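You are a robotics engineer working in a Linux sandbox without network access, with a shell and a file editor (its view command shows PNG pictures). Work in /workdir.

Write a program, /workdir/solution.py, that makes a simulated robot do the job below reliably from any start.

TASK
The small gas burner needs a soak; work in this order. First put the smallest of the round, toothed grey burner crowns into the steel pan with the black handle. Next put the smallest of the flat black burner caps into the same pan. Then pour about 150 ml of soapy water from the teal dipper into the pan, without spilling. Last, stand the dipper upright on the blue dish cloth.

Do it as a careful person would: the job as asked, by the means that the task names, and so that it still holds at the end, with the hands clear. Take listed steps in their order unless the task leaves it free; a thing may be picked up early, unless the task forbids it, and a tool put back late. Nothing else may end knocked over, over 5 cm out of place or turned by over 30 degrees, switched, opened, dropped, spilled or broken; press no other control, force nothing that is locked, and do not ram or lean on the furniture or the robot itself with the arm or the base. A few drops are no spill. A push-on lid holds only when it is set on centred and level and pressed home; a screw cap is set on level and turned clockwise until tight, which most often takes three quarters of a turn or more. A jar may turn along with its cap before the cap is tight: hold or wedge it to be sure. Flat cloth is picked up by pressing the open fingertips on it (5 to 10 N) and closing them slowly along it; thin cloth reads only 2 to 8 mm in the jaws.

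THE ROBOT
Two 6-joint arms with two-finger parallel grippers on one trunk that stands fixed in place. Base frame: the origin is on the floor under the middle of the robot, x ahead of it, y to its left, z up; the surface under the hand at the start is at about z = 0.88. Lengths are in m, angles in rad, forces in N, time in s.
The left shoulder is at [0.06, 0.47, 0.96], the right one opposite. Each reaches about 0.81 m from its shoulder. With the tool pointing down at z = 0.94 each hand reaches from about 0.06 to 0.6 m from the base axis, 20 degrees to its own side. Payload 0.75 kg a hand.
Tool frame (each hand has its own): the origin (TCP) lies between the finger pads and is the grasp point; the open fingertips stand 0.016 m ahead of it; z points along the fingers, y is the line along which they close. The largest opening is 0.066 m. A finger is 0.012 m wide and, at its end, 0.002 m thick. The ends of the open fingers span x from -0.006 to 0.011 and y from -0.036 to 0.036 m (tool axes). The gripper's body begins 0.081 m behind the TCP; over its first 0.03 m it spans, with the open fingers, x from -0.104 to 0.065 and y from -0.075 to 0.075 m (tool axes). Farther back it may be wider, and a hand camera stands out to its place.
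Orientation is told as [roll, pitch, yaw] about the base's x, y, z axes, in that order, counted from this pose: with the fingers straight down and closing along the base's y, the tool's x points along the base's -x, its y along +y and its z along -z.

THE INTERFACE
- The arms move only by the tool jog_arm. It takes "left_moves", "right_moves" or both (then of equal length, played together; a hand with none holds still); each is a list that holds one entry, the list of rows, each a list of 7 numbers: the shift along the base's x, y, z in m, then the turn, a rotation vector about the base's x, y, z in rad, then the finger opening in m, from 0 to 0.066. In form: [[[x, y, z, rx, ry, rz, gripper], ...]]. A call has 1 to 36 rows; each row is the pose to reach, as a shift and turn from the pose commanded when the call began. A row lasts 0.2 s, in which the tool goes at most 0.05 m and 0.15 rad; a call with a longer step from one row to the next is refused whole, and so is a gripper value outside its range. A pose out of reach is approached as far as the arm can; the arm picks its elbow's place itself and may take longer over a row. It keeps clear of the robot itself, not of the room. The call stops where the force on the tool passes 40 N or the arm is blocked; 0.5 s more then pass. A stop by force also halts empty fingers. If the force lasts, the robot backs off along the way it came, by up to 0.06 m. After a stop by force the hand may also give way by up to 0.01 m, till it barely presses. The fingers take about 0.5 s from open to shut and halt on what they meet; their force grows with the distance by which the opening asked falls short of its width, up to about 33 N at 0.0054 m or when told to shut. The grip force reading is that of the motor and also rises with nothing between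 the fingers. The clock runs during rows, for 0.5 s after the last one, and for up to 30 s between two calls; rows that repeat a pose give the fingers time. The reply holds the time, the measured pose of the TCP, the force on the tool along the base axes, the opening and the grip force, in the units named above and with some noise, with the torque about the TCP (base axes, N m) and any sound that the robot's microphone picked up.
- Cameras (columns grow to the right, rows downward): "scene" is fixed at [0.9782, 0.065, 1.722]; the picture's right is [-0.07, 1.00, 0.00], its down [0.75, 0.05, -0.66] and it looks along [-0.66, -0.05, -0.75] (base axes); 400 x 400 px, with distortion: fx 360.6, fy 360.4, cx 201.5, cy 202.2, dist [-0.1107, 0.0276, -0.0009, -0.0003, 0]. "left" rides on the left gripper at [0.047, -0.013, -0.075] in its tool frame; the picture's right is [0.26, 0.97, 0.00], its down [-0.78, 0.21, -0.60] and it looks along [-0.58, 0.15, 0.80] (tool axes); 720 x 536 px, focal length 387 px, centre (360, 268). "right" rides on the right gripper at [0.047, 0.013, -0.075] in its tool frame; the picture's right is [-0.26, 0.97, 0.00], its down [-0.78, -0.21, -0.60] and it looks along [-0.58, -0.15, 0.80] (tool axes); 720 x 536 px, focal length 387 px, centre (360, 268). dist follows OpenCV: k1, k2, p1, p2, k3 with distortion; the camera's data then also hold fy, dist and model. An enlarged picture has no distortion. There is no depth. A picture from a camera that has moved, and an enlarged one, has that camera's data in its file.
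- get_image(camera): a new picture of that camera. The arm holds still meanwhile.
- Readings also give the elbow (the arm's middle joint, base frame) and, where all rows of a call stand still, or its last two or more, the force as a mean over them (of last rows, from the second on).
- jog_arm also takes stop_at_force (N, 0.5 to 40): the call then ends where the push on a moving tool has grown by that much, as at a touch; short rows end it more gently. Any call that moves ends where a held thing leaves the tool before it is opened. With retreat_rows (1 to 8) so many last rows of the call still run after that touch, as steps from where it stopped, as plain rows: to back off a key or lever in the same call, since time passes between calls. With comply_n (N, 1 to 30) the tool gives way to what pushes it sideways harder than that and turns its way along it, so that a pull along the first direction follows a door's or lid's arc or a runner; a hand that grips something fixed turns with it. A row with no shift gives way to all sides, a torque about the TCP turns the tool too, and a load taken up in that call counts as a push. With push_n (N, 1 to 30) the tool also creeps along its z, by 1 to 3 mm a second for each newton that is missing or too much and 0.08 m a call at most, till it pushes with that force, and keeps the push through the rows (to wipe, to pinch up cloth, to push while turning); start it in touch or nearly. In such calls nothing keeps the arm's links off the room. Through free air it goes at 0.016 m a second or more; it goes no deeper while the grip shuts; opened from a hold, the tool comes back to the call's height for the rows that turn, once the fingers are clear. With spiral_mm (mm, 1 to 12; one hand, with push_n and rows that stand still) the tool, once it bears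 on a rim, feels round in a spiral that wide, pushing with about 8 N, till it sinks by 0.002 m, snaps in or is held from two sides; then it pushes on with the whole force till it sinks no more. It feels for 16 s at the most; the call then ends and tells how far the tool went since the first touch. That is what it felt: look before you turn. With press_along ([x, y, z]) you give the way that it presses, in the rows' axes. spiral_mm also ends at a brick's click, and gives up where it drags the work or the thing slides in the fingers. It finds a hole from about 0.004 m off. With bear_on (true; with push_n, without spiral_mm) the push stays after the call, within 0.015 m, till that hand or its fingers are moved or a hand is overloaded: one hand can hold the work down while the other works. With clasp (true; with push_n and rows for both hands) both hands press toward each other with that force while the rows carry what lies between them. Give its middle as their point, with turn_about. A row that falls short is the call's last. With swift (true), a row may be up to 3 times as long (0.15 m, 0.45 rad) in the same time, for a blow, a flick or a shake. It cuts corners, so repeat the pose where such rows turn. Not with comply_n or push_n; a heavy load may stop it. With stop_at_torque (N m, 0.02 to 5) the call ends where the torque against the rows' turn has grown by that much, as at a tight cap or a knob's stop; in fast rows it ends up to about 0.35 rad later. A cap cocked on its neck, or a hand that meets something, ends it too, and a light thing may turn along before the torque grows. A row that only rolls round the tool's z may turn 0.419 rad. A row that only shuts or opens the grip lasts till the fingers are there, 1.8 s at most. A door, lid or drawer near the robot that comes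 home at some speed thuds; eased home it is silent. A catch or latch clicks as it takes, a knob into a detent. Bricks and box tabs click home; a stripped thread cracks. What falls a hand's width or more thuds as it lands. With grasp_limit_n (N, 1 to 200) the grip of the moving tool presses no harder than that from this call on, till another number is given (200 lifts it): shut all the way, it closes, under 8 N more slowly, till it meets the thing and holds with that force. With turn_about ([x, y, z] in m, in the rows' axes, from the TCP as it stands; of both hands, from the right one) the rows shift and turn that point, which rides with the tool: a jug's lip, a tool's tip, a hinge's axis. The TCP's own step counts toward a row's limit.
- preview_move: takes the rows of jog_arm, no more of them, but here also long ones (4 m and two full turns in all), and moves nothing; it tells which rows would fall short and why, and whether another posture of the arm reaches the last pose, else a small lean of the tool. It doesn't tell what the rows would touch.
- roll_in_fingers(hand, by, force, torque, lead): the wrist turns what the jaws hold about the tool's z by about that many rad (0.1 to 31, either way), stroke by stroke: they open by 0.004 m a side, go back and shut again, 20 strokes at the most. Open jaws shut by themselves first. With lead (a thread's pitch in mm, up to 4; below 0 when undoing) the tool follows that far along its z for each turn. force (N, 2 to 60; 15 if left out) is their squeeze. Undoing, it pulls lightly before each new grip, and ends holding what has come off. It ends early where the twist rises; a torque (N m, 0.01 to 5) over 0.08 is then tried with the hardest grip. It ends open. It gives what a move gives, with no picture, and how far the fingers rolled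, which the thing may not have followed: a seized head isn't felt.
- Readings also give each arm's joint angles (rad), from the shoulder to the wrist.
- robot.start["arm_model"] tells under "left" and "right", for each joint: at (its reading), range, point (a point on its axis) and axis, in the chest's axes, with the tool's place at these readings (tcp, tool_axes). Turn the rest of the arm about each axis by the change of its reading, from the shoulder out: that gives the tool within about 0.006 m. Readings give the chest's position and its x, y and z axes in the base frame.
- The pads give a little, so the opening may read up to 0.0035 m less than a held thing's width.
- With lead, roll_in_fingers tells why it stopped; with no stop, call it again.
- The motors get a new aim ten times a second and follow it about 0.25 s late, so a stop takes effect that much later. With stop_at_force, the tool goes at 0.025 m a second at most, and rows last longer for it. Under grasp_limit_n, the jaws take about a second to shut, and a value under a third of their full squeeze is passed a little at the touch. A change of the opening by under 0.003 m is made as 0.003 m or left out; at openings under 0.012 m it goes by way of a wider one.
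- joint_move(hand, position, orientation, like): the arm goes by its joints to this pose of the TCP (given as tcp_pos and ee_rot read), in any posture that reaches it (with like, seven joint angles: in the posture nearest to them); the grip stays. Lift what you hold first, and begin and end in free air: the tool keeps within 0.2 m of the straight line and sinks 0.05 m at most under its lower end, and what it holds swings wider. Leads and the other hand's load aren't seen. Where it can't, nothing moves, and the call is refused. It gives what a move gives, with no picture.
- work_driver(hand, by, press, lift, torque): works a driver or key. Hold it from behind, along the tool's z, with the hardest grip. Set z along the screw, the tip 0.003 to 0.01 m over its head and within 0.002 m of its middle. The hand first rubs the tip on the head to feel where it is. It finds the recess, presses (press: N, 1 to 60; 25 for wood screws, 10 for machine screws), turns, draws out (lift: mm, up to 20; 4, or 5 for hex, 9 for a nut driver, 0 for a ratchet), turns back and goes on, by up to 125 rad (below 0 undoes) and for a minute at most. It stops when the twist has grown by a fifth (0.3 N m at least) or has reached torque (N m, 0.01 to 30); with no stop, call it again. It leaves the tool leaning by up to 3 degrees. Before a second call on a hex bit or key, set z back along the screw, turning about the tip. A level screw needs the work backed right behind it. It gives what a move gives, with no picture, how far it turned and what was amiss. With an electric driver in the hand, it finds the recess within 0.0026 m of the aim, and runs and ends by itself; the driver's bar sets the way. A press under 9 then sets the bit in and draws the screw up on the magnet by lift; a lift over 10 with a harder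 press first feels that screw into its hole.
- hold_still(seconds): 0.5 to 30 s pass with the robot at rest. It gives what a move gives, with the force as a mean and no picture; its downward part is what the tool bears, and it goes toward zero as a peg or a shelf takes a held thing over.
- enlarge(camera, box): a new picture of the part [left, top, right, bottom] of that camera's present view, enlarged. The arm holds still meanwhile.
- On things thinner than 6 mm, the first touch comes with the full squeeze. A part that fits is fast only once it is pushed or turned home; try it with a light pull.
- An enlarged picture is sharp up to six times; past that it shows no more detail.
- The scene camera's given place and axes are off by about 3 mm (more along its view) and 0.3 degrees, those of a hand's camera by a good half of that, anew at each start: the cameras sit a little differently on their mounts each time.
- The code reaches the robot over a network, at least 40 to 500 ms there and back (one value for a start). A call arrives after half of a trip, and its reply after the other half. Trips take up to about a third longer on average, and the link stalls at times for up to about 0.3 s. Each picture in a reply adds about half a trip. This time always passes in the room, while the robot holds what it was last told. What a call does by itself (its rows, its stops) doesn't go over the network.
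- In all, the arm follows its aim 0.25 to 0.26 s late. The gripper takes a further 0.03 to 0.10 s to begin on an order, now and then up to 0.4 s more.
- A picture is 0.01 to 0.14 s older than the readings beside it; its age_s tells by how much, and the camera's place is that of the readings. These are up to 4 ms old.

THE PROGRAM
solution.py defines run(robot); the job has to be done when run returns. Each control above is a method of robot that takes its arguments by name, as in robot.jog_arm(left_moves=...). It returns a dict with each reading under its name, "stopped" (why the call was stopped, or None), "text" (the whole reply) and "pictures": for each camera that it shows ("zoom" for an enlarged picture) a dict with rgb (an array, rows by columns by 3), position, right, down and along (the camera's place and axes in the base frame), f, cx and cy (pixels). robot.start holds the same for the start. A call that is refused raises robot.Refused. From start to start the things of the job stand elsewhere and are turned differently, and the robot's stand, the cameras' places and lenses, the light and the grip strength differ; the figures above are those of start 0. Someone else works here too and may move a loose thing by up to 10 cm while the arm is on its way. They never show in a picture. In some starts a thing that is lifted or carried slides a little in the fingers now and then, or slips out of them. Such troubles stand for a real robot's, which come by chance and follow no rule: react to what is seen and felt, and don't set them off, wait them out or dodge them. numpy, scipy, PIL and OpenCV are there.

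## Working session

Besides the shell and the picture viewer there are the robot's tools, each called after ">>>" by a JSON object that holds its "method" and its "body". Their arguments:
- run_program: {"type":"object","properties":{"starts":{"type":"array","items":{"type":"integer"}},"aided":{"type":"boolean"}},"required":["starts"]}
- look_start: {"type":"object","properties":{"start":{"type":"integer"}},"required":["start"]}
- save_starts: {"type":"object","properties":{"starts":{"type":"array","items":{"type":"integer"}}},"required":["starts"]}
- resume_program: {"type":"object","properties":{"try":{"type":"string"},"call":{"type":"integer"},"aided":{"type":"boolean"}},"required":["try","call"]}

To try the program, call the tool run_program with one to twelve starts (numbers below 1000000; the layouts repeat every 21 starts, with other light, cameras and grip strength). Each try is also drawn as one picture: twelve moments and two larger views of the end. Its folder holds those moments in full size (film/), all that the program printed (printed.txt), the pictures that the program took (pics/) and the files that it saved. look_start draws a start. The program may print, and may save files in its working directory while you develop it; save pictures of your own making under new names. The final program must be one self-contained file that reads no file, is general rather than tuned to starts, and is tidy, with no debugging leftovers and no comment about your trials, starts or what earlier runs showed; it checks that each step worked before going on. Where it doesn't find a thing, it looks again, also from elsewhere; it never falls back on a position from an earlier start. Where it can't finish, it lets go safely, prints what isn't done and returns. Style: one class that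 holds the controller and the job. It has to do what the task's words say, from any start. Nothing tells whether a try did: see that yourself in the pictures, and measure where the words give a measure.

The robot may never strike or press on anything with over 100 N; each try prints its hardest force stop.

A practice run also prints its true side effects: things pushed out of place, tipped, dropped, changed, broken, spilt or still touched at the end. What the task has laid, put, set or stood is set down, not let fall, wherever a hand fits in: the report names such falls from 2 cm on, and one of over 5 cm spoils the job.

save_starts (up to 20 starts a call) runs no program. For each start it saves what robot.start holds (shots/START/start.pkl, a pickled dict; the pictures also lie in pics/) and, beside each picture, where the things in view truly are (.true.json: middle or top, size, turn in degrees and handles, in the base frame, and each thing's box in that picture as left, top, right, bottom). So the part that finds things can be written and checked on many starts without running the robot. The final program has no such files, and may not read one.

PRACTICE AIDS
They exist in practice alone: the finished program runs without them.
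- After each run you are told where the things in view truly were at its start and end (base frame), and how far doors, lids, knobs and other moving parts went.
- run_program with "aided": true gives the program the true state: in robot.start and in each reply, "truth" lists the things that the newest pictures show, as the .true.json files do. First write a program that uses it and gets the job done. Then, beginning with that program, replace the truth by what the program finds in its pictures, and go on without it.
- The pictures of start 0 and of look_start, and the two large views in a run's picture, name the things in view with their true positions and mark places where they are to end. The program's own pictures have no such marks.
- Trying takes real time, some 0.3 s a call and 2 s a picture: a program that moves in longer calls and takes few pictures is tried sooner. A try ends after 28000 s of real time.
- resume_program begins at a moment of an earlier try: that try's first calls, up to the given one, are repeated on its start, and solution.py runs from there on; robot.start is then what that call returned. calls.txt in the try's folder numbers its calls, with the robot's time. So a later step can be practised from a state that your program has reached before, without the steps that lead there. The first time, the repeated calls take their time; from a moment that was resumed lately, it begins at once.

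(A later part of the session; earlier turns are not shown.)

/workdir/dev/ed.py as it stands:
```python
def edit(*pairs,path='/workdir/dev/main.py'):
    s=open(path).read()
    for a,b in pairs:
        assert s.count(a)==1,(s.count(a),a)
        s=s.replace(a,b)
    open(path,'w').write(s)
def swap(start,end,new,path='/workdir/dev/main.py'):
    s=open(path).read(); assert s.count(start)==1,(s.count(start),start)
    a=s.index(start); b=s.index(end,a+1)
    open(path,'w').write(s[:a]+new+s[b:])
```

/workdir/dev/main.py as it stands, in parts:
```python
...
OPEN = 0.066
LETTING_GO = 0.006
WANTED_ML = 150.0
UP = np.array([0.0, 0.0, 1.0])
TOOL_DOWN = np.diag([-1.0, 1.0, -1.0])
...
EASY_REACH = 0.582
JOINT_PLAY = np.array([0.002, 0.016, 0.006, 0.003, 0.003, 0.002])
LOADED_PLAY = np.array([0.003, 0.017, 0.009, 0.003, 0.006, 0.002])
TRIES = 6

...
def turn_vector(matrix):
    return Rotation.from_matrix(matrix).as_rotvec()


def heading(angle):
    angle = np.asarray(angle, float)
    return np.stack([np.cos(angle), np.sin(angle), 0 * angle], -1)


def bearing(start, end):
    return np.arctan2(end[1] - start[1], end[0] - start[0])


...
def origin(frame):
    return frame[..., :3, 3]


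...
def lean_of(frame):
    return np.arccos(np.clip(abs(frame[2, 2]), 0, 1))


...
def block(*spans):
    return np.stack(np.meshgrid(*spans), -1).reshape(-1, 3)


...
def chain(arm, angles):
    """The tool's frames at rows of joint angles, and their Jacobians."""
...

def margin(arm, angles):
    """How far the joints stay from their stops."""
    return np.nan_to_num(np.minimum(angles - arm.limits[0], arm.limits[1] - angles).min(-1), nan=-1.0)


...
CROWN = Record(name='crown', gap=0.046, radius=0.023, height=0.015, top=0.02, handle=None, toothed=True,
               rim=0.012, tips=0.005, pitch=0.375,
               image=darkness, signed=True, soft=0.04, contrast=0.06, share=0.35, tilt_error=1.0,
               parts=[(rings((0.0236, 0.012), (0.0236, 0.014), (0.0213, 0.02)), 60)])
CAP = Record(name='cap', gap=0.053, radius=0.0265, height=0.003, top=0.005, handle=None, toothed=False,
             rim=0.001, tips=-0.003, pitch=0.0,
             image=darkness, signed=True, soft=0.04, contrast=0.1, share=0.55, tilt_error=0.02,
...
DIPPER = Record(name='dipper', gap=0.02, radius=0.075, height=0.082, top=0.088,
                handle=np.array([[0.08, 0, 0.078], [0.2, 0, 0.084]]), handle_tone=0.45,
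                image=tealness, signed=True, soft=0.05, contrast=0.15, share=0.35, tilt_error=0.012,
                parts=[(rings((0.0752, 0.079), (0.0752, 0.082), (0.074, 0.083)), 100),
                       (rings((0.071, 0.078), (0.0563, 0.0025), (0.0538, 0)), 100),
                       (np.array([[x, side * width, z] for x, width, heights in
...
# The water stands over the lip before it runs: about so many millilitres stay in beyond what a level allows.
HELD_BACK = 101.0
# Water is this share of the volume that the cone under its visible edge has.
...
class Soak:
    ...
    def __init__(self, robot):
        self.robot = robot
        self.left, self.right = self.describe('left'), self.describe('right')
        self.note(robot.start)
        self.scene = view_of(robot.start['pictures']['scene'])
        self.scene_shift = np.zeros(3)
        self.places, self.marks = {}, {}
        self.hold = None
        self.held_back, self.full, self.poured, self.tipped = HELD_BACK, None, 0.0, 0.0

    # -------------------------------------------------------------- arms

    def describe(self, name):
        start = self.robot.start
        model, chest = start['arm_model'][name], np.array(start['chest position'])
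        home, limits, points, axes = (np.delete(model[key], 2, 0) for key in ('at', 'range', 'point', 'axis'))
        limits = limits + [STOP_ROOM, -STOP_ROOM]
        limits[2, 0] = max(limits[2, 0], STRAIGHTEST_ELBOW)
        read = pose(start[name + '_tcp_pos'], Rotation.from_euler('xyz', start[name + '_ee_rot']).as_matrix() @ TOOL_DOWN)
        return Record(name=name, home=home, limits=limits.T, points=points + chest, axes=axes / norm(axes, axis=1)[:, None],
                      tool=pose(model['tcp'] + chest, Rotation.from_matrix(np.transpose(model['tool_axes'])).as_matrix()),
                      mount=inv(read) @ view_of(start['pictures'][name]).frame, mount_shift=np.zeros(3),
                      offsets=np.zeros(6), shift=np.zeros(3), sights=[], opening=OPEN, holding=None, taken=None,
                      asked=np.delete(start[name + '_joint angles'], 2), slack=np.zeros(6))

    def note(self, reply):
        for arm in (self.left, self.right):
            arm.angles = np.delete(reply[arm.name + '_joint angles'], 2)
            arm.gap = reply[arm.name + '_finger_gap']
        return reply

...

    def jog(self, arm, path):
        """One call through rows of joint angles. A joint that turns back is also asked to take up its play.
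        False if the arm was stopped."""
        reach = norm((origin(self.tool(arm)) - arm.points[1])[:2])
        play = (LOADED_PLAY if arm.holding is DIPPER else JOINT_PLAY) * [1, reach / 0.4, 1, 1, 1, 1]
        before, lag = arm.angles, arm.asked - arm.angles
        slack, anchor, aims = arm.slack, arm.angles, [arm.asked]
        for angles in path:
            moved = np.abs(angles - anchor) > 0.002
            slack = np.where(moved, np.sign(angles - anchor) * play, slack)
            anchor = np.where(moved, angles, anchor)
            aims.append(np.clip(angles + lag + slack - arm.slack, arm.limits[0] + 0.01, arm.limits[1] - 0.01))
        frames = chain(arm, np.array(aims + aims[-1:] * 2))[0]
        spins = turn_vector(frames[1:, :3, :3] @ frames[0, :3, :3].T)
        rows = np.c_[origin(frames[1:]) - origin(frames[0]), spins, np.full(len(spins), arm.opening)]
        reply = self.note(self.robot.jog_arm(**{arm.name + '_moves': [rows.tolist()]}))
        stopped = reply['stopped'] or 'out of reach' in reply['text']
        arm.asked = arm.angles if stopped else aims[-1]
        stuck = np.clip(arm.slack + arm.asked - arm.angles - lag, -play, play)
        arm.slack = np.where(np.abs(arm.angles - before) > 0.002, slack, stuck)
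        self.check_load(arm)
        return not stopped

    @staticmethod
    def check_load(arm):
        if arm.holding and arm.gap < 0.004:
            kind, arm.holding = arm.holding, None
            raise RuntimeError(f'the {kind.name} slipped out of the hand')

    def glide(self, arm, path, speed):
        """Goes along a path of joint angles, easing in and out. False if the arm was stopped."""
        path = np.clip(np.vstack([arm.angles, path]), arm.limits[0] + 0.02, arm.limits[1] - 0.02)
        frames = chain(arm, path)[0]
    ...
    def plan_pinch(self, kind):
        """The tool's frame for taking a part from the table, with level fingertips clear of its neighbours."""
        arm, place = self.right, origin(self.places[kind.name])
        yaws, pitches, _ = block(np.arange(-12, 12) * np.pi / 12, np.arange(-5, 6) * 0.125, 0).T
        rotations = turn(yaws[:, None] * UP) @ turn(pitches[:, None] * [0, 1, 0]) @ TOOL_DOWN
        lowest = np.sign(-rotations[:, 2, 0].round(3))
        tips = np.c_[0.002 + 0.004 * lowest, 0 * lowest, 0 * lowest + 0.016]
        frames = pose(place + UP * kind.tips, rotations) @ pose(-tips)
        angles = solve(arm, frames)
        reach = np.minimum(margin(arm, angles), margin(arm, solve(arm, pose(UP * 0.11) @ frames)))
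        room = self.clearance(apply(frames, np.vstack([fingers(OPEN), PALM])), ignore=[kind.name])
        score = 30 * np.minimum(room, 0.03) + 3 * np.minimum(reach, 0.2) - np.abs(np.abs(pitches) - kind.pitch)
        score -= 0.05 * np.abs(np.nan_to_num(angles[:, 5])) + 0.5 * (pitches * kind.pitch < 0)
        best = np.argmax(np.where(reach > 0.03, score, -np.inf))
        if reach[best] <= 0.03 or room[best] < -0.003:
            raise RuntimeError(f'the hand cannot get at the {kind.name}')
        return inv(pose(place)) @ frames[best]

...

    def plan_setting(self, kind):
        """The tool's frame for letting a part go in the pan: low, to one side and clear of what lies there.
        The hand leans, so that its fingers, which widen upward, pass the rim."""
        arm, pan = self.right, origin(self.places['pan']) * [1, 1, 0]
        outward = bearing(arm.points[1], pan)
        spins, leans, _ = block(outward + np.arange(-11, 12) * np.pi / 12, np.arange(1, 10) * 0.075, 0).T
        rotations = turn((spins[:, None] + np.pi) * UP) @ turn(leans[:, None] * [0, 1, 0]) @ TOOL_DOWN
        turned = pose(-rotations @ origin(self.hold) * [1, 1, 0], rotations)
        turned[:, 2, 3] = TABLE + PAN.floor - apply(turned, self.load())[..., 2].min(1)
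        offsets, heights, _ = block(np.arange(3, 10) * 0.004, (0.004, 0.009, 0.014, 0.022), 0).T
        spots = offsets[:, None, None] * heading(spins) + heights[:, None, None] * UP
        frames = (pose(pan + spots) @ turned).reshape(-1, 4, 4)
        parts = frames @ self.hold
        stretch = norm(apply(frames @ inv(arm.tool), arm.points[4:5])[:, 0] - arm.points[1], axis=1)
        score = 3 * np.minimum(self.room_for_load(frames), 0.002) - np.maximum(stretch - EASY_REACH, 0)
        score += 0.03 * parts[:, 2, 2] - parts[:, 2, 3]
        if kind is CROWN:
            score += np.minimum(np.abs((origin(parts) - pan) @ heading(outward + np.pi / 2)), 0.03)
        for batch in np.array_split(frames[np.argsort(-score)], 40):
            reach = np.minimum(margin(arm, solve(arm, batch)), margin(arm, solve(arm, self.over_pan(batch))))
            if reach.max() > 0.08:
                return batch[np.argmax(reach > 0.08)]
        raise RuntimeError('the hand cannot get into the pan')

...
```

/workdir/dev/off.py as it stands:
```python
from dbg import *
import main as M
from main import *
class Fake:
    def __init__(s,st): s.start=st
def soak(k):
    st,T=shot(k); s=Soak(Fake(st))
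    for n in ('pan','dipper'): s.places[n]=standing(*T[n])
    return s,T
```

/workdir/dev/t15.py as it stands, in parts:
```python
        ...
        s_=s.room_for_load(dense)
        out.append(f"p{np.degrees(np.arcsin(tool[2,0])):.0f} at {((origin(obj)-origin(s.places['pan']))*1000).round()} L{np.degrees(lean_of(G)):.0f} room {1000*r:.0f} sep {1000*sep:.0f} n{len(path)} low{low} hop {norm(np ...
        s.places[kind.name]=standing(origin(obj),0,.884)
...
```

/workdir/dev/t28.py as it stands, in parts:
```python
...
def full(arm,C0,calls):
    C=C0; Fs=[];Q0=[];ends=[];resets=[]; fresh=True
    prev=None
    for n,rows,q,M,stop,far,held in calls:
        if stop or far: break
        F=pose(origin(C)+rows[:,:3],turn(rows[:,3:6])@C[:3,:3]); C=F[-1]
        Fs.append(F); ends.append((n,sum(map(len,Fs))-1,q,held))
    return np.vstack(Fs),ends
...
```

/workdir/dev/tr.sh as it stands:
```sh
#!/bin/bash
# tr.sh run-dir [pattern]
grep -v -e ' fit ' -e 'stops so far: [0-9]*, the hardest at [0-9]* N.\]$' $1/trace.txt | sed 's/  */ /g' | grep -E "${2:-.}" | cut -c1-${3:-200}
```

```bash
cd /workdir/dev; cp main.py main_v3.py; cat > fix11.py <<'E'
from ed import *
edit(("""JOINT_PLAY = np.array([0.002, 0.016, 0.006, 0.003, 0.003, 0.002])
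LOADED_PLAY = np.array([0.003, 0.017, 0.009, 0.003, 0.006, 0.002])
""","""# The joints sag by so many radians for each metre of the hand's lever; friction grows with what they bear.
SOFTNESS = np.array([0, 0.055, 0.01, 0.028, 0.018, 0])
LOADED_SOFTNESS = np.array([0, 0.08, 0.022, 0.144, 0.087, 0])
JOINT_PLAY = np.array([0.0025, 0.007, 0.0053, 0.0017, 0.003, 0.0028])
PLAY_PER_SAG = np.array([0, 0.38, 0.27, 0.2, 0, 0])
"""),
("""def margin(arm, angles):""",'''def give(arm, angles):
    """How far the joints sag at rows of angles, and how far friction holds them back."""
    sag = -chain(arm, angles)[1][:, 2] * (LOADED_SOFTNESS if arm.holding is DIPPER else SOFTNESS)
    return sag, JOINT_PLAY + PLAY_PER_SAG * np.abs(sag)


def margin(arm, angles):'''),
("""                      asked=np.delete(start[name + '_joint angles'], 2), slack=np.zeros(6))
""",'''                      asked=None, sag=np.zeros(6), slack=np.zeros(6))

    def take_over(self, arm):
        """Aims the arm at its own readings, so that it is known what pose the rows of a call count from."""
        start, arm.asked = self.robot.start, arm.angles
        with suppress(self.robot.Refused):
            self.note(self.robot.joint_move(hand=arm.name, position=start[arm.name + '_tcp_pos'],
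                                            orientation=start[arm.name + '_ee_rot']))
        (arm.sag,), (play,) = give(arm, arm.angles[None])
        arm.slack = np.clip(arm.asked + arm.sag - arm.angles, -play, play)
'''),
("""        self.held_back, self.full, self.poured, self.tipped = HELD_BACK, None, 0.0, 0.0
""","""        self.held_back, self.full, self.poured, self.tipped = HELD_BACK, None, 0.0, 0.0
        self.take_over(self.left)
        self.take_over(self.right)
"""),
("HELD_BACK = 101.0","HELD_BACK = 96.0"))
swap("    def jog(self, arm, path):","    @staticmethod\n    def check_load",'''    def jog(self, arm, path):
        """One call through rows of joint angles, with the joints' sag and play made up for.
        False if the arm was stopped."""
        before, lag, (sags, plays) = arm.angles, arm.asked - arm.angles, give(arm, path)
        side, anchor, aims = np.clip(arm.slack / plays[0], -1, 1), arm.angles, [arm.asked]
        for angles, sag, play in zip(path, sags, plays):
            moved = np.abs(angles - anchor) > 0.002
            side = np.where(moved, np.sign(angles - anchor), side)
            anchor = np.where(moved, angles, anchor)
            aim = angles + lag + (side * play - arm.slack) - (sag - arm.sag)
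            aims.append(np.clip(aim, arm.limits[0] + 0.01, arm.limits[1] - 0.01))
        frames = chain(arm, np.array(aims + aims[-1:] * 2))[0]
        spins = turn_vector(frames[1:, :3, :3] @ frames[0, :3, :3].T)
        rows = np.c_[origin(frames[1:]) - origin(frames[0]), spins, np.full(len(spins), arm.opening)]
        reply = self.note(self.robot.jog_arm(**{arm.name + '_moves': [rows.tolist()]}))
        stopped = reply['stopped'] or 'out of reach' in reply['text']
        arm.asked = arm.angles if stopped else aims[-1]
        (sag,), (play,) = give(arm, arm.angles[None])
        stuck = np.clip(arm.slack + (arm.asked - arm.angles - lag) + (sag - arm.sag), -play, play)
        arm.slack = np.where((np.abs(arm.angles - before) > 0.002) & (not stopped), side * play, stuck)
        arm.sag = sag
        self.check_load(arm)
        return not stopped

''')
swap("    def plan_setting(self, kind):","        outward = bearing(arm.points[1], pan)",'''    def plan_setting(self, kind):
        """The tool's frame for letting a part go low in the pan. The crown goes in the middle and the cap is leant
        on it, so that the water gets under both. The hand leans, so that its widening fingers pass the rim."""
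        arm, pan = self.right, origin(self.places['pan']) * [1, 1, 0]
''')
edit(("np.arange(1, 10) * 0.075, 0).T","np.arange(10) * 0.075, 0).T"),
("block(np.arange(3, 10) * 0.004, (0.004, 0.009, 0.014, 0.022), 0).T","block(np.arange(9) * 0.004, (0.003, 0.008, 0.014, 0.02, 0.024), 0).T"),
("""        if kind is CROWN:
            score += np.minimum(np.abs((origin(parts) - pan) @ heading(outward + np.pi / 2)), 0.03)
""","""        if 'crown' in self.places:
            score -= 2 * np.abs(norm((origin(parts) - origin(self.places['crown']))[:, :2], axis=1) - LEANING)
        else:
            score -= norm((origin(parts) - pan)[:, :2], axis=1)
"""),
("LETTING_GO = 0.006\n","LETTING_GO = 0.006\nLEANING = 0.03\n"),
("rim=0.012, tips=0.005, pitch=0.375,","rim=0.012, tips=0.005,"),("rim=0.001, tips=-0.003, pitch=0.0,","rim=0.001, tips=-0.003,"),
("- np.abs(np.abs(pitches) - kind.pitch)","- np.abs(np.abs(pitches) - PINCH_PITCH)"),("0.5 * (pitches * kind.pitch < 0)","0.5 * (pitches < 0)"),
("LETTING_GO = 0.006\n","PINCH_PITCH = 0.25\nLETTING_GO = 0.006\n"))
E
python fix11.py; python - <<'E'
s=open('/workdir/dev/off.py').read()
s=s.replace("    def __init__(s,st): s.start=st\n","    Refused=KeyError\n    def __init__(s,st): s.start=st\n    def joint_move(s,**k): raise KeyError\n")
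open('/workdir/dev/off.py','w').write(s)
s=open('/workdir/dev/t15.py').read()
s=s.replace("L{np.degrees(lean_of(G)):.0f} room","L{np.degrees(lean_of(G)):.0f} tilt {np.degrees(lean_of(obj)):.0f} room")
open('/workdir/dev/t15.py','w').write(s)
E
time python t15.py 0 1 3 4 6 7 8 12 15 16 20 2>&1 | cut -c1-300
```

```text
0 p14 at [0. 0. 8.] L9 tilt 6 room 3 sep 0 n51 low38 hop 0.21 top 0.097 end 0.034 wayroom 18 q3 0.39 roll 0.0>2.9 | p14 at [11. 26. 28.] L17 tilt 3 room 3 sep 28 n51 low32 hop 0.17 top 0.102 end 0.054 wayroom 21 q3 0.85 roll 0.9>2.8
1 p14 at [0. 0. 8.] L9 tilt 6 room 3 sep 0 n51 low32 hop 0.22 top 0.098 end 0.034 wayroom 18 q3 0.62 roll 0.5>-1.8 | p14 at [27.  8. 28.] L17 tilt 3 room 3 sep 28 n51 low25 hop 0.20 top 0.101 end 0.054 wayroom 21 q3 0.99 roll 1.5>-2.5
3 p14 at [0. 0. 8.] L9 tilt 6 room 3 sep 0 n51 low31 hop 0.21 top 0.098 end 0.034 wayroom 18 q3 0.50 roll -0.4>1.5 | p14 at [ 21. -19.  28.] L17 tilt 3 room 3 sep 28 n51 low32 hop 0.21 top 0.102 end 0.054 wayroom 21 q3 0.46 roll 0.2>-1.5
4 p14 at [0. 0. 8.] L9 tilt 6 room 3 sep 0 n51 low31 hop 0.20 top 0.098 end 0.034 wayroom 18 q3 0.66 roll 0.7>2.6 | p14 at [28. -5. 28.] L17 tilt 3 room 3 sep 28 n51 low35 hop 0.22 top 0.102 end 0.054 wayroom 21 q3 0.70 roll -0.0>-2.0
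6 p14 at [ 0.  0. 19.] L21 tilt 7 room 1 sep 0 n51 low29 hop 0.16 top 0.096 end 0.045 wayroom 18 q3 0.63 roll -2.0>-2.8 | p14 at [10. 26. 34.] L30 tilt 16 room 4 sep 28 n51 low36 hop 0.22 top 0.100 end 0.060 wayroom 20 q3 0.75 roll 0.5>2.8
7 p14 at [2. 4. 7.] L13 tilt 1 room 3 sep 0 n51 low30 hop 0.23 top 0.098 end 0.033 wayroom 16 q3 0.59 roll -0.7>2.9 | p14 at [30. 11. 28.] L21 tilt 7 room 2 sep 29 n51 low33 hop 0.23 top 0.100 end 0.054 wayroom 20 q3 0.77 roll 0.0>-2.5
8 p14 at [0. 0. 8.] L9 tilt 6 room 3 sep 0 n51 low28 hop 0.18 top 0.096 end 0.034 wayroom 18 q3 0.70 roll 1.5>1.8 | p14 at [13. 25. 28.] L17 tilt 3 room 3 sep 28 n51 low34 hop 0.22 top 0.099 end 0.054 wayroom 21 q3 0.97 roll 0.1>2.8
12 p14 at [0. 0. 8.] L9 tilt 6 room 3 sep 0 n51 low34 hop 0.23 top 0.096 end 0.034 wayroom 18 q3 0.74 roll 0.0>1.0 | p14 at [13. 25. 28.] L17 tilt 3 room 3 sep 28 n51 low34 hop 0.23 top 0.099 end 0.054 wayroom 21 q3 1.13 roll 0.0>2.8
15 p14 at [ 0.  0. 19.] L21 tilt 7 room 1 sep 0 n51 low32 hop 0.17 top 0.097 end 0.045 wayroom 18 q3 0.58 roll -1.0>-2.8 | p14 at [10. 26. 34.] L30 tilt 16 room 4 sep 28 n51 low35 hop 0.17 top 0.100 end 0.060 wayroom 20 q3 0.81 roll 0.1>2.8
16 p14 at [3. 2. 7.] L13 tilt 1 room 3 sep 0 n51 low33 hop 0.21 top 0.097 end 0.033 wayroom 16 q3 0.48 roll 0.5>-2.9 | p14 at [ 5. 32. 28.] L21 tilt 7 room 2 sep 29 n51 low35 hop 0.17 top 0.100 end 0.054 wayroom 20 q3 0.80 roll 0.1>2.5
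20 p14 at [0. 0. 8.] L9 tilt 6 room 3 sep 0 n51 low36 hop 0.21 top 0.097 end 0.034 wayroom 18 q3 1.08 roll 0.1>2.3 | p14 at [ 21. -19.  28.] L17 tilt 3 room 3 sep 28 n51 low28 hop 0.16 top 0.101 end 0.054 wayroom 21 q3 0.93 roll 1.5>-1.4
real	0m28.291s
user	0m24.967s
sys	0m2.952s
```

```bash
cd /workdir/dev; python - <<'E'
from ed import *
edit(("(0.003, 0.008, 0.014, 0.02, 0.024)","(0.003, 0.008, 0.014, 0.021)"),
("            score -= norm((origin(parts) - pan)[:, :2], axis=1)","            score -= 0.4 * norm((origin(parts) - pan)[:, :2], axis=1)"),
("- np.maximum(stretch - EASY_REACH, 0)\n        score += 0.03 * parts[:, 2, 2] - parts[:, 2, 3]","- np.maximum(stretch - EASY_REACH, 0)\n        score += 0.03 * parts[:, 2, 2] - parts[:, 2, 3] - 0.1 * stretch"))
E
python t15.py 0 1 3 6 7 12 2>&1 | cut -c1-300; cd ..; cat dev/main.py dev/harness.py > solution.py
```

```text
0 p14 at [2. 4. 7.] L13 tilt 1 room 3 sep 0 n51 low38 hop 0.23 top 0.097 end 0.033 wayroom 16 q3 0.68 roll 0.0>2.8 | p14 at [-4. 32. 29.] L21 tilt 7 room 3 sep 29 n51 low32 hop 0.16 top 0.103 end 0.055 wayroom 21 q3 0.81 roll 0.9>2.2
1 p14 at [3. 2. 7.] L13 tilt 1 room 3 sep 0 n51 low33 hop 0.22 top 0.097 end 0.033 wayroom 16 q3 1.00 roll 0.5>-2.8 | p14 at [-1. 32. 29.] L21 tilt 7 room 3 sep 30 n51 low27 hop 0.17 top 0.102 end 0.055 wayroom 21 q3 1.02 roll 1.5>2.2
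3 p14 at [3. 2. 7.] L13 tilt 1 room 3 sep 0 n51 low32 hop 0.21 top 0.097 end 0.033 wayroom 16 q3 1.00 roll -0.4>-2.8 | p14 at [-1. 32. 29.] L21 tilt 7 room 3 sep 30 n51 low34 hop 0.16 top 0.102 end 0.055 wayroom 21 q3 1.06 roll 0.2>2.2
6 p14 at [ 3.  2. 19.] L21 tilt 7 room 3 sep 0 n51 low29 hop 0.16 top 0.096 end 0.045 wayroom 19 q3 0.61 roll -2.0>-2.8 | p14 at [12. 30. 31.] L30 tilt 16 room 1 sep 29 n51 low36 hop 0.22 top 0.100 end 0.057 wayroom 18 q3 0.74 roll 0.5>2.8
7 p14 at [3. 2. 7.] L13 tilt 1 room 3 sep 0 n51 low32 hop 0.21 top 0.097 end 0.033 wayroom 16 q3 0.62 roll -0.7>-2.9 | p14 at [ 5. 32. 29.] L21 tilt 7 room 3 sep 29 n51 low35 hop 0.17 top 0.100 end 0.055 wayroom 21 q3 0.80 roll 0.0>2.5
12 p14 at [3. 2. 7.] L13 tilt 1 room 3 sep 0 n51 low35 hop 0.23 top 0.097 end 0.033 wayroom 16 q3 1.22 roll 0.0>-2.8 | p14 at [-1. 32. 29.] L21 tilt 7 room 3 sep 30 n51 low36 hop 0.17 top 0.101 end 0.055 wayroom 21 q3 1.11 roll 0.0>2.2
```

```bash
cd /workdir; sed -i 's/^LEANING = 0.03$/LEANING = 0.027/' dev/main.py; cat dev/main.py dev/harness.py > solution.py
```

```text
(no output)
```

>>> {"method": "run_program", "body": {"starts": [51,55,52,40,48,57], "aided": true}}

```text
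start 51: the program ran to its end; ended at 338 s after 183 calls; force stops 0; side effects: none; picture: runs/024_start51/film.png
truly, at the start (base frame, m): small burner crown middle [0.306, -0.136, 0.89], turned 51.0 degrees; milk pan middle [0.515, -0.064, 0.929], turned 0.0 degrees; small burner cap middle [0.442, -0.204, 0.882], turned 135.0 degrees; water dipper middle [0.352, 0.172, 0.925], turned 173.0 degrees; dish cloth middle [0.628, 0.113, 0.881], its own corners [[0.521, 0.209, 0.881], [0.529, 0.013, 0.881], [0.728, 0.02, 0.881], [0.72, 0.217, 0.881]], 100% lying open; washing up bowl middle [0.685, 0.505, 0.955], turned 0.0 degrees; top drawer middle [0.467, 0.375, 0.756], slid to 0.0 (shut 0.0, open 0.475)
truly, at the end (base frame, m): small burner crown middle [0.442, -0.054, 0.897], turned 97.0 degrees; milk pan middle [0.514, -0.063, 0.929], turned 0.0 degrees; water dipper middle [0.584, 0.146, 0.926], turned 149.0 degrees; dish cloth middle [0.632, 0.11, 0.881], its own corners [[0.524, 0.204, 0.881], [0.536, 0.008, 0.881], [0.734, 0.019, 0.881], [0.722, 0.216, 0.881]], 100% lying open; top drawer middle [0.467, 0.375, 0.756], slid to 0.0 (shut 0.0, open 0.475); wok burner ring middle [0.615, -0.528, 0.883], turned -90.0 degrees
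truly, parts that move: top drawer slides from 0 (shut) to 475 (open) mm: 0 at the start, 0 to 0 on the way, 0 at the end; cleaning cupboard door turns from 0 (shut) to 108 (open) degrees: 0 at the start, 0 to 0 on the way, 0 at the end; second drawer slides from 0 (shut) to 475 (open) mm: 0 at the start, 0 to 0 on the way, 0 at the end
Trying again: the cap is not where it was.
Done; about 140 ml were poured.

start 55: the program ran to its end; ended at 457 s after 208 calls; force stops 0; side effects: spilled 13 ml or g; something was spilt; picture: runs/024_start55/film.png
truly, at the start (base frame, m): small burner crown middle [0.356, -0.269, 0.89], turned -80.0 degrees; milk pan middle [0.515, -0.063, 0.929], turned 0.0 degrees; small burner cap middle [0.464, -0.287, 0.882], turned -53.0 degrees; water dipper middle [0.351, 0.2, 0.925], turned 22.0 degrees; dish cloth middle [0.628, 0.113, 0.881], its own corners [[0.521, 0.21, 0.881], [0.529, 0.013, 0.881], [0.728, 0.02, 0.881], [0.72, 0.217, 0.881]], 100% lying open; washing up bowl middle [0.685, 0.505, 0.955], turned 0.0 degrees
truly, at the end (base frame, m): small burner crown middle [0.442, -0.07, 0.897], turned -140.0 degrees; milk pan middle [0.518, -0.066, 0.929], turned 5.0 degrees; small burner cap middle [0.477, -0.061, 0.896], turned 117.0 degrees; water dipper middle [0.344, 0.197, 0.925], turned 21.0 degrees; dish cloth middle [0.628, 0.113, 0.881], its own corners [[0.521, 0.21, 0.881], [0.529, 0.013, 0.881], [0.728, 0.02, 0.881], [0.72, 0.217, 0.881]], 100% lying open; wok burner ring middle [0.615, -0.528, 0.883], turned -90.0 degrees
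truly, parts that move: top drawer slides from 0 (shut) to 475 (open) mm: 0 at the start, 0 to 0 on the way, 0 at the end
Trying again: the crown is not where it was.
Trying again: the water in the dipper is not to be seen.
Trying again: the water in the dipper is not to be seen.
Trying again: the water in the dipper is not to be seen.
Trying again: the water in the dipper is not to be seen.
Trying again: the water in the dipper is not to be seen.
Gave up, as the water in the dipper is not to be seen; 0 ml were poured. Not done: pour the water, stand the dipper on the cloth.

start 52: the program ran to its end; ended at 363 s after 171 calls; force stops 0; side effects: none; picture: runs/024_start52/film.png
truly, at the start (base frame, m): small burner crown middle [0.321, -0.123, 0.89], turned -122.0 degrees; milk pan middle [0.515, -0.064, 0.929], turned 0.0 degrees; small burner cap middle [0.334, -0.273, 0.882], turned -5.0 degrees; water dipper middle [0.333, 0.126, 0.925], turned 180.0 degrees; dish cloth middle [0.628, 0.113, 0.881], its own corners [[0.521, 0.209, 0.881], [0.529, 0.013, 0.881], [0.728, 0.02, 0.881], [0.72, 0.217, 0.881]], 100% lying open
truly, at the end (base frame, m): small burner crown middle [0.441, -0.06, 0.897], turned -61.0 degrees; milk pan middle [0.515, -0.064, 0.929], turned 0.0 degrees; small burner cap middle [0.42, -0.032, 0.896], turned -110.0 degrees; water dipper middle [0.574, 0.148, 0.926], turned 152.0 degrees; dish cloth middle [0.628, 0.113, 0.881], its own corners [[0.521, 0.209, 0.881], [0.529, 0.013, 0.881], [0.728, 0.02, 0.881], [0.72, 0.217, 0.881]], 100% lying open; wok burner ring middle [0.615, -0.528, 0.883], turned -90.0 degrees
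truly, parts that move: top drawer slides from 0 (shut) to 475 (open) mm: 0 at the start, 0 to 0 on the way, 0 at the end
Done; about 158 ml were poured.

start 40: the program ran to its end; ended at 351 s after 168 calls; force stops 0; side effects: none; picture: runs/024_start40/film.png
truly, at the start (base frame, m): small burner crown middle [0.375, -0.166, 0.89], turned -5.0 degrees; milk pan middle [0.515, -0.014, 0.929], turned 0.0 degrees; small burner cap middle [0.491, -0.159, 0.882], turned 55.0 degrees; water dipper middle [0.341, 0.243, 0.925], turned -105.0 degrees; dish cloth middle [0.628, 0.163, 0.881], its own corners [[0.521, 0.259, 0.881], [0.529, 0.063, 0.881], [0.728, 0.07, 0.881], [0.72, 0.267, 0.881]], 100% lying open
truly, at the end (base frame, m): small burner crown middle [0.44, -0.008, 0.897], turned -109.0 degrees; milk pan middle [0.514, -0.014, 0.929], turned 0.0 degrees; small burner cap middle [0.432, 0.024, 0.897], turned 28.0 degrees; water dipper middle [0.583, 0.203, 0.926], turned 150.0 degrees; dish cloth middle [0.63, 0.163, 0.881], its own corners [[0.53, 0.265, 0.881], [0.527, 0.068, 0.881], [0.723, 0.065, 0.881], [0.726, 0.263, 0.881]], 100% lying open; wok burner ring middle [0.615, -0.478, 0.883], turned -90.0 degrees
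truly, parts that move: top drawer slides from 0 (shut) to 475 (open) mm: 0 at the start, 0 to 0 on the way, 0 at the end
Done; about 149 ml were poured.

start 48: the program ran to its end; ended at 346 s after 159 calls; force stops 0; side effects: cap small was dropped, not set down; small burner cap was let fall 9 cm into its place; picture: runs/024_start48/film.png
truly, at the start (base frame, m): small burner crown middle [0.343, -0.082, 0.89], turned -143.0 degrees; milk pan middle [0.515, 0.036, 0.929], turned 0.0 degrees; small burner cap middle [0.479, -0.231, 0.882], turned 126.0 degrees; water dipper middle [0.348, 0.298, 0.925], turned -11.0 degrees; dish cloth middle [0.628, 0.213, 0.881], its own corners [[0.521, 0.309, 0.881], [0.529, 0.113, 0.881], [0.728, 0.12, 0.881], [0.72, 0.317, 0.881]], 100% lying open
truly, at the end (base frame, m): small burner crown middle [0.438, 0.06, 0.897], turned 67.0 degrees; milk pan middle [0.515, 0.036, 0.929], turned 1.0 degrees; water dipper middle [0.577, 0.252, 0.926], turned 150.0 degrees; dish cloth middle [0.628, 0.213, 0.881], its own corners [[0.523, 0.31, 0.881], [0.528, 0.113, 0.881], [0.727, 0.119, 0.881], [0.72, 0.316, 0.881]], 100% lying open; wok burner ring middle [0.615, -0.428, 0.883], turned -90.0 degrees
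truly, parts that move: top drawer slides from 0 (shut) to 475 (open) mm: 0 at the start, 0 to 0 on the way, 0 at the end; cleaning cupboard door turns from 0 (shut) to 108 (open) degrees: 0 at the start, 0 to 0 on the way, 0 at the end
Trying again: the crown is not where it was.
Trying again: the cap slipped out of the hand.
Done; about 141 ml were poured.

start 57: the program ran to its end; ended at 393 s after 228 calls; force stops 0; side effects: crown small on the floor; crown small was dropped, not set down; picture: runs/024_start57/film.png
truly, at the start (base frame, m): small burner crown middle [0.31, -0.102, 0.89], turned -139.0 degrees; milk pan middle [0.515, 0.037, 0.929], turned 0.0 degrees; small burner cap middle [0.396, -0.192, 0.882], turned 18.0 degrees; water dipper middle [0.361, 0.264, 0.925], turned 174.0 degrees; dish cloth middle [0.628, 0.213, 0.881], its own corners [[0.521, 0.31, 0.881], [0.529, 0.113, 0.881], [0.728, 0.12, 0.881], [0.72, 0.317, 0.881]], 100% lying open; wok burner ring middle [0.615, -0.428, 0.883], turned -90.0 degrees
truly, at the end (base frame, m): milk pan middle [0.515, 0.037, 0.929], turned 0.0 degrees; small burner cap middle [0.396, -0.192, 0.882], turned 18.0 degrees; water dipper middle [0.361, 0.264, 0.925], turned 174.0 degrees; dish cloth middle [0.628, 0.213, 0.881], its own corners [[0.521, 0.31, 0.881], [0.529, 0.113, 0.881], [0.728, 0.12, 0.881], [0.72, 0.317, 0.881]], 100% lying open; top drawer middle [0.467, 0.475, 0.756], slid to 0.0 (shut 0.0, open 0.475); wok burner ring middle [0.615, -0.428, 0.883], turned -90.0 degrees
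truly, parts that move: top drawer slides from 0 (shut) to 475 (open) mm: 0 at the start, 0 to 0 on the way, 0 at the end
Trying again: the crown slipped out of the hand.
Trying again: the crown is nowhere to be seen.
Trying again: the crown is nowhere to be seen.
Trying again: the crown is nowhere to be seen.
Trying again: the hand cannot get at the crown.
Gave up, as the hand cannot get at the crown; 0 ml were poured. Not done: put the crown into the pan, put the cap into the pan, pour the water, stand the dipper on the cloth.
```

```bash
cd /workdir; dev/tr.sh runs/024_start57 '.' 210 | sed -n 20,62p; echo; dev/tr.sh runs/024_start48 '.' 210 | grep -n "slipped" 
```

```text
 [22-22 t36 c0.2] sight(right, cap) -> True err [-1.2 1.7 0.1] yaw 0.0 dq [-0.1 -0.2 -0. 0.7 1. -0.2] T [ 1.1 -1.9 -0. ] m [-0.6 -0. 0.1]
 [23-23 t42 c0.0] travel(right, <[ 0.381 -0.038 1.0614] y-127 l14.3>) -> None miss [-0.1 -1.4 -0.5] [ 0.1 0.3 -0.4] F [-14.3, -20.9, -11.1] m 0.52
 [24-24 t42 c0.4] sight(right, pan) -> True err [-2.8 -0.9 1.1] yaw -0.8 dq [-0.2 0.3 -0.2 0.6 0.8 -0.2] T [-0.4 -1.2 1.2] m [-0.6 -0.1 -0.1]
[3-24 t42 c2.6] survey() -> None 
 [25-25 t44 c0.0] grip(right, 0.066) -> None gap 0.066 F [-12.2, -17.8, -8.4] z 1.0584
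 [26-26 t44 c0.2] look_for(pan, [0.4372 0.0391 0.8811], 0.02) -> True err [-1.4 0.2 0. ] yaw 1.2
 [26-26 t44 c0.2] find(pan) -> None 
 [27-27 t44 c0.1] look_for(crown, [ 0.3077 -0.1026 0.88 ], 0.02) -> True err [-2.2 -0.8 -0. ] yaw 0.1
 [27-27 t44 c0.1] find(crown) -> None 
 [28-27 t44 c0.1] plan_pinch(crown) -> <[-0.001 0.0017 0.021 ] y-60 l14.3> 
 [28-28 t52 c0.0] travel(right, <[ 0.3068 -0.1011 1.011 ] y-60 l14.3>) -> None miss [ 1.2 1. -3.7] [-0.6 0.1 -0. ] F [11.5, 21.8, 4.5] m 0.46
 [29-29 t53 c0.0] move(right, <[ 0.3068 -0.1011 1.011 ] y-60 l14.3>, 0.5, 0.003) -> None miss [-1.3 1.1 0.2] [0.2 0.1 0.1] F [10.9, 21.5, 5.3] m 0.46
 [30-30 t53 c0.3] sight(right, crown) -> True err [-2.2 1.5 0.3] yaw 0.1 dq [-0.2 0.4 -0.2 0.7 0.7 -0.2] T [-0.5 -2.7 1.2] m [-0.7 -0. 0. ]
 [31-32 t58 c0.0] move(right, <[ 0.3068 -0.0987 0.9613] y-60 l14.3>, 0.5, 0.003) -> None miss [ 1.2 -0.8 -1.5] [-0.2 -0.2 0.1] F [-1.5, -4.4, 2.7] m 0.60
 [33-33 t58 c0.3] sight(right, crown) -> True err [-3.6 0.8 0.1] yaw 0.0 dq [-0.2 0.4 -0.3 0.7 0.8 -0.3] T [-0.1 -2.6 1. ] m [-0.8 -0.1 0. ]
 [34-34 t60 c0.0] move(right, <[ 0.3054 -0.0994 0.9281] y-60 l14.3>, 0.5, 0.003) -> None miss [0.2 0.3 1.7] [ 0.2 -0.3 -0.1] F [2.0, 2.7, 7.3] m 0.70
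 [35-35 t60 c0.3] sight(right, crown) -> True err [-3.5 0.2 0.4] yaw 0.0 dq [-0.2 0.4 -0.4 0.7 0.8 -0.4] T [-0.3 -2.7 0.7] m [-0.8 -0.1 0.1]
 [36-37 t64 c0.0] move(right, <[ 0.3055 -0.1001 0.9243] y-60 l14.3>, 0.3, 0.0012) -> None miss [ 0.1 -0.7 -0.7] [-0. 0.4 -0. ] F [-2.1, -1.1, 3.4] m 0.69
 [38-38 t66 c0.0] move(right, <[ 0.3055 -0.1001 0.9013] y-60 l14.3>, 0.3) -> None miss [-0.1 0.5 0.2] [-0. 0.3 -0. ] F [2.1, 2.6, 6.4] m 0.66
 [39-39 t68 c0.0] grip(right, 0) -> None gap 0.0464 F [2.8, 8.6, 8.7] z 0.9004
 [40-40 t70] follow at [ 0.3049 -0.1007 0.9213] miss [-1.3 -0.8 -4.2] q3 1.42 gap 0.0464
 [40-40 t70 c0.0] move(right, <[ 0.3062 -0.0999 0.9254] y-60 l14.6>, 0.6) -> None miss [-1.3 -0.8 -4.2] [-0.7 0.2 0. ] F [0.4, 1.4, -8.7] m 0.68
 [25-40 t70 c1.4] pick(crown) -> None 
 [41-40 t70 c0.9] plan_setting(crown) -> <[0.4382 0.0406 0.9193] y68 l21.5> 
 [41-40 t70 c0.1] low_way(<[0.4371 0.038 0.9493] y68 l21.5>) -> . low 31 of 51
 [41-42 t84] follow at [ 0.3308 -0.0644 0.9293] miss [ 0.6 -0.3 1.3] q3 1.25 gap 0.0463
 [43-43 t84 c0.2] look_for(pan, [0.4386 0.0402 0.88 ], 0.12) -> True err [-1.2 0.7 -0. ] yaw 2.2
 [43-43 t84 c0.2] check_place(pan, 0.006) -> None 
 >> 44 stopped in row 9 (right hand): the held thing left the tool; the commanded pose is now the measured one ['heard: thud', 'stopped in row 9 (right hand): the held thing left the tool; the commanded pose is
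 [41-44 t87] set_in_pan(crown) !! the crown slipped out of the hand
[25-44 t87] put_in_pan(crown) !! the crown slipped out of the hand
 [45-46 t97 c0.0] travel(right, <[ 0.26 -0.4701 1.13 ] y180 l0.0>) -> None miss [-1.1 -3.5 -2.7] [-1.2 1.8 -0.2] F [10.6, 1.6, 6.5] m 0.28
[45-46 t97 c0.0] draw_back() -> None 
 [47-47 t99 c0.0] grip(right, 0.066) -> None gap 0.0657 F [10.3, 1.1, 8.0] z 1.1271
 [48-48 t106 c0.0] travel(right, <[ 0.3803 -0.0384 1.0614] y-127 l14.3>) -> None miss [-6.6 5.2 11.6] [0.4 0.1 0.5] F [-11.2, -16.8, -6.9] m 0.46
 [49-49 t106 c0.4] sight(right, pan) -> True err [-2.7 1. 0.2] yaw -2.0 dq [-0.2 0.5 -0.4 0.7 0.8 -0.4] T [-0.5 -2.5 0.8] m [-0.8 -0.1 0.1]
 [51-51 t113 c0.0] travel(right, <[ 0.424 -0.0556 1.0618] y-56 l20.1>) -> None miss [ 0.2 -2.7 -2.6] [-0.7 -1.6 -1.2] F [18.1, 21.0, 8.8] m 0.62
 [52-52 t113 c0.3] sight(right, pan) -> True err [ 0.5 1.3 -0.4] yaw -3.2 dq [-0.2 0.4 -0.4 0.8 0.9 -0.6] T [-0.3 -3.3 0.5] m [-1.1 0.1 0. ]
 [54-55 t125 c0.0] travel(right, <[0.352 0.0005 1.0612] y163 l20.1>) -> None miss [ 1. 1.2 -4.9] [1.4 0.4 0.5] F [-1.0, -0.8, 0.3] m 0.60
 [56-56 t125 c0.4] sight(right, pan) -> True err [-3.7 0.6 0.3] yaw -2.9 dq [-0.3 0.4 -0.4 0.8 0.9 -0.8] T [-0.3 -3. 0.5] m [-1.2 0.2 0.1]
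 [47-57 t125 c1.8] lies_in_pan(crown) -> False true rel [-219. -250. -880.] tilt 0 pan [0.44 0.04 0.88]
 [58-58 t128 c0.0] grip(right, 0.066) -> None gap 0.0657 F [0.1, 0.6, -0.2] z 1.0564
 [59-59 t128 c0.1] look_for(pan, [0.4363 0.0406 0.8803], 0.02) -> True err [-1.5 0.2 0. ] yaw 1.2

108: [87-90 t187] set_in_pan(cap) !! the cap slipped out of the hand
109:[73-90 t187] put_in_pan(cap) !! the cap slipped out of the hand
```

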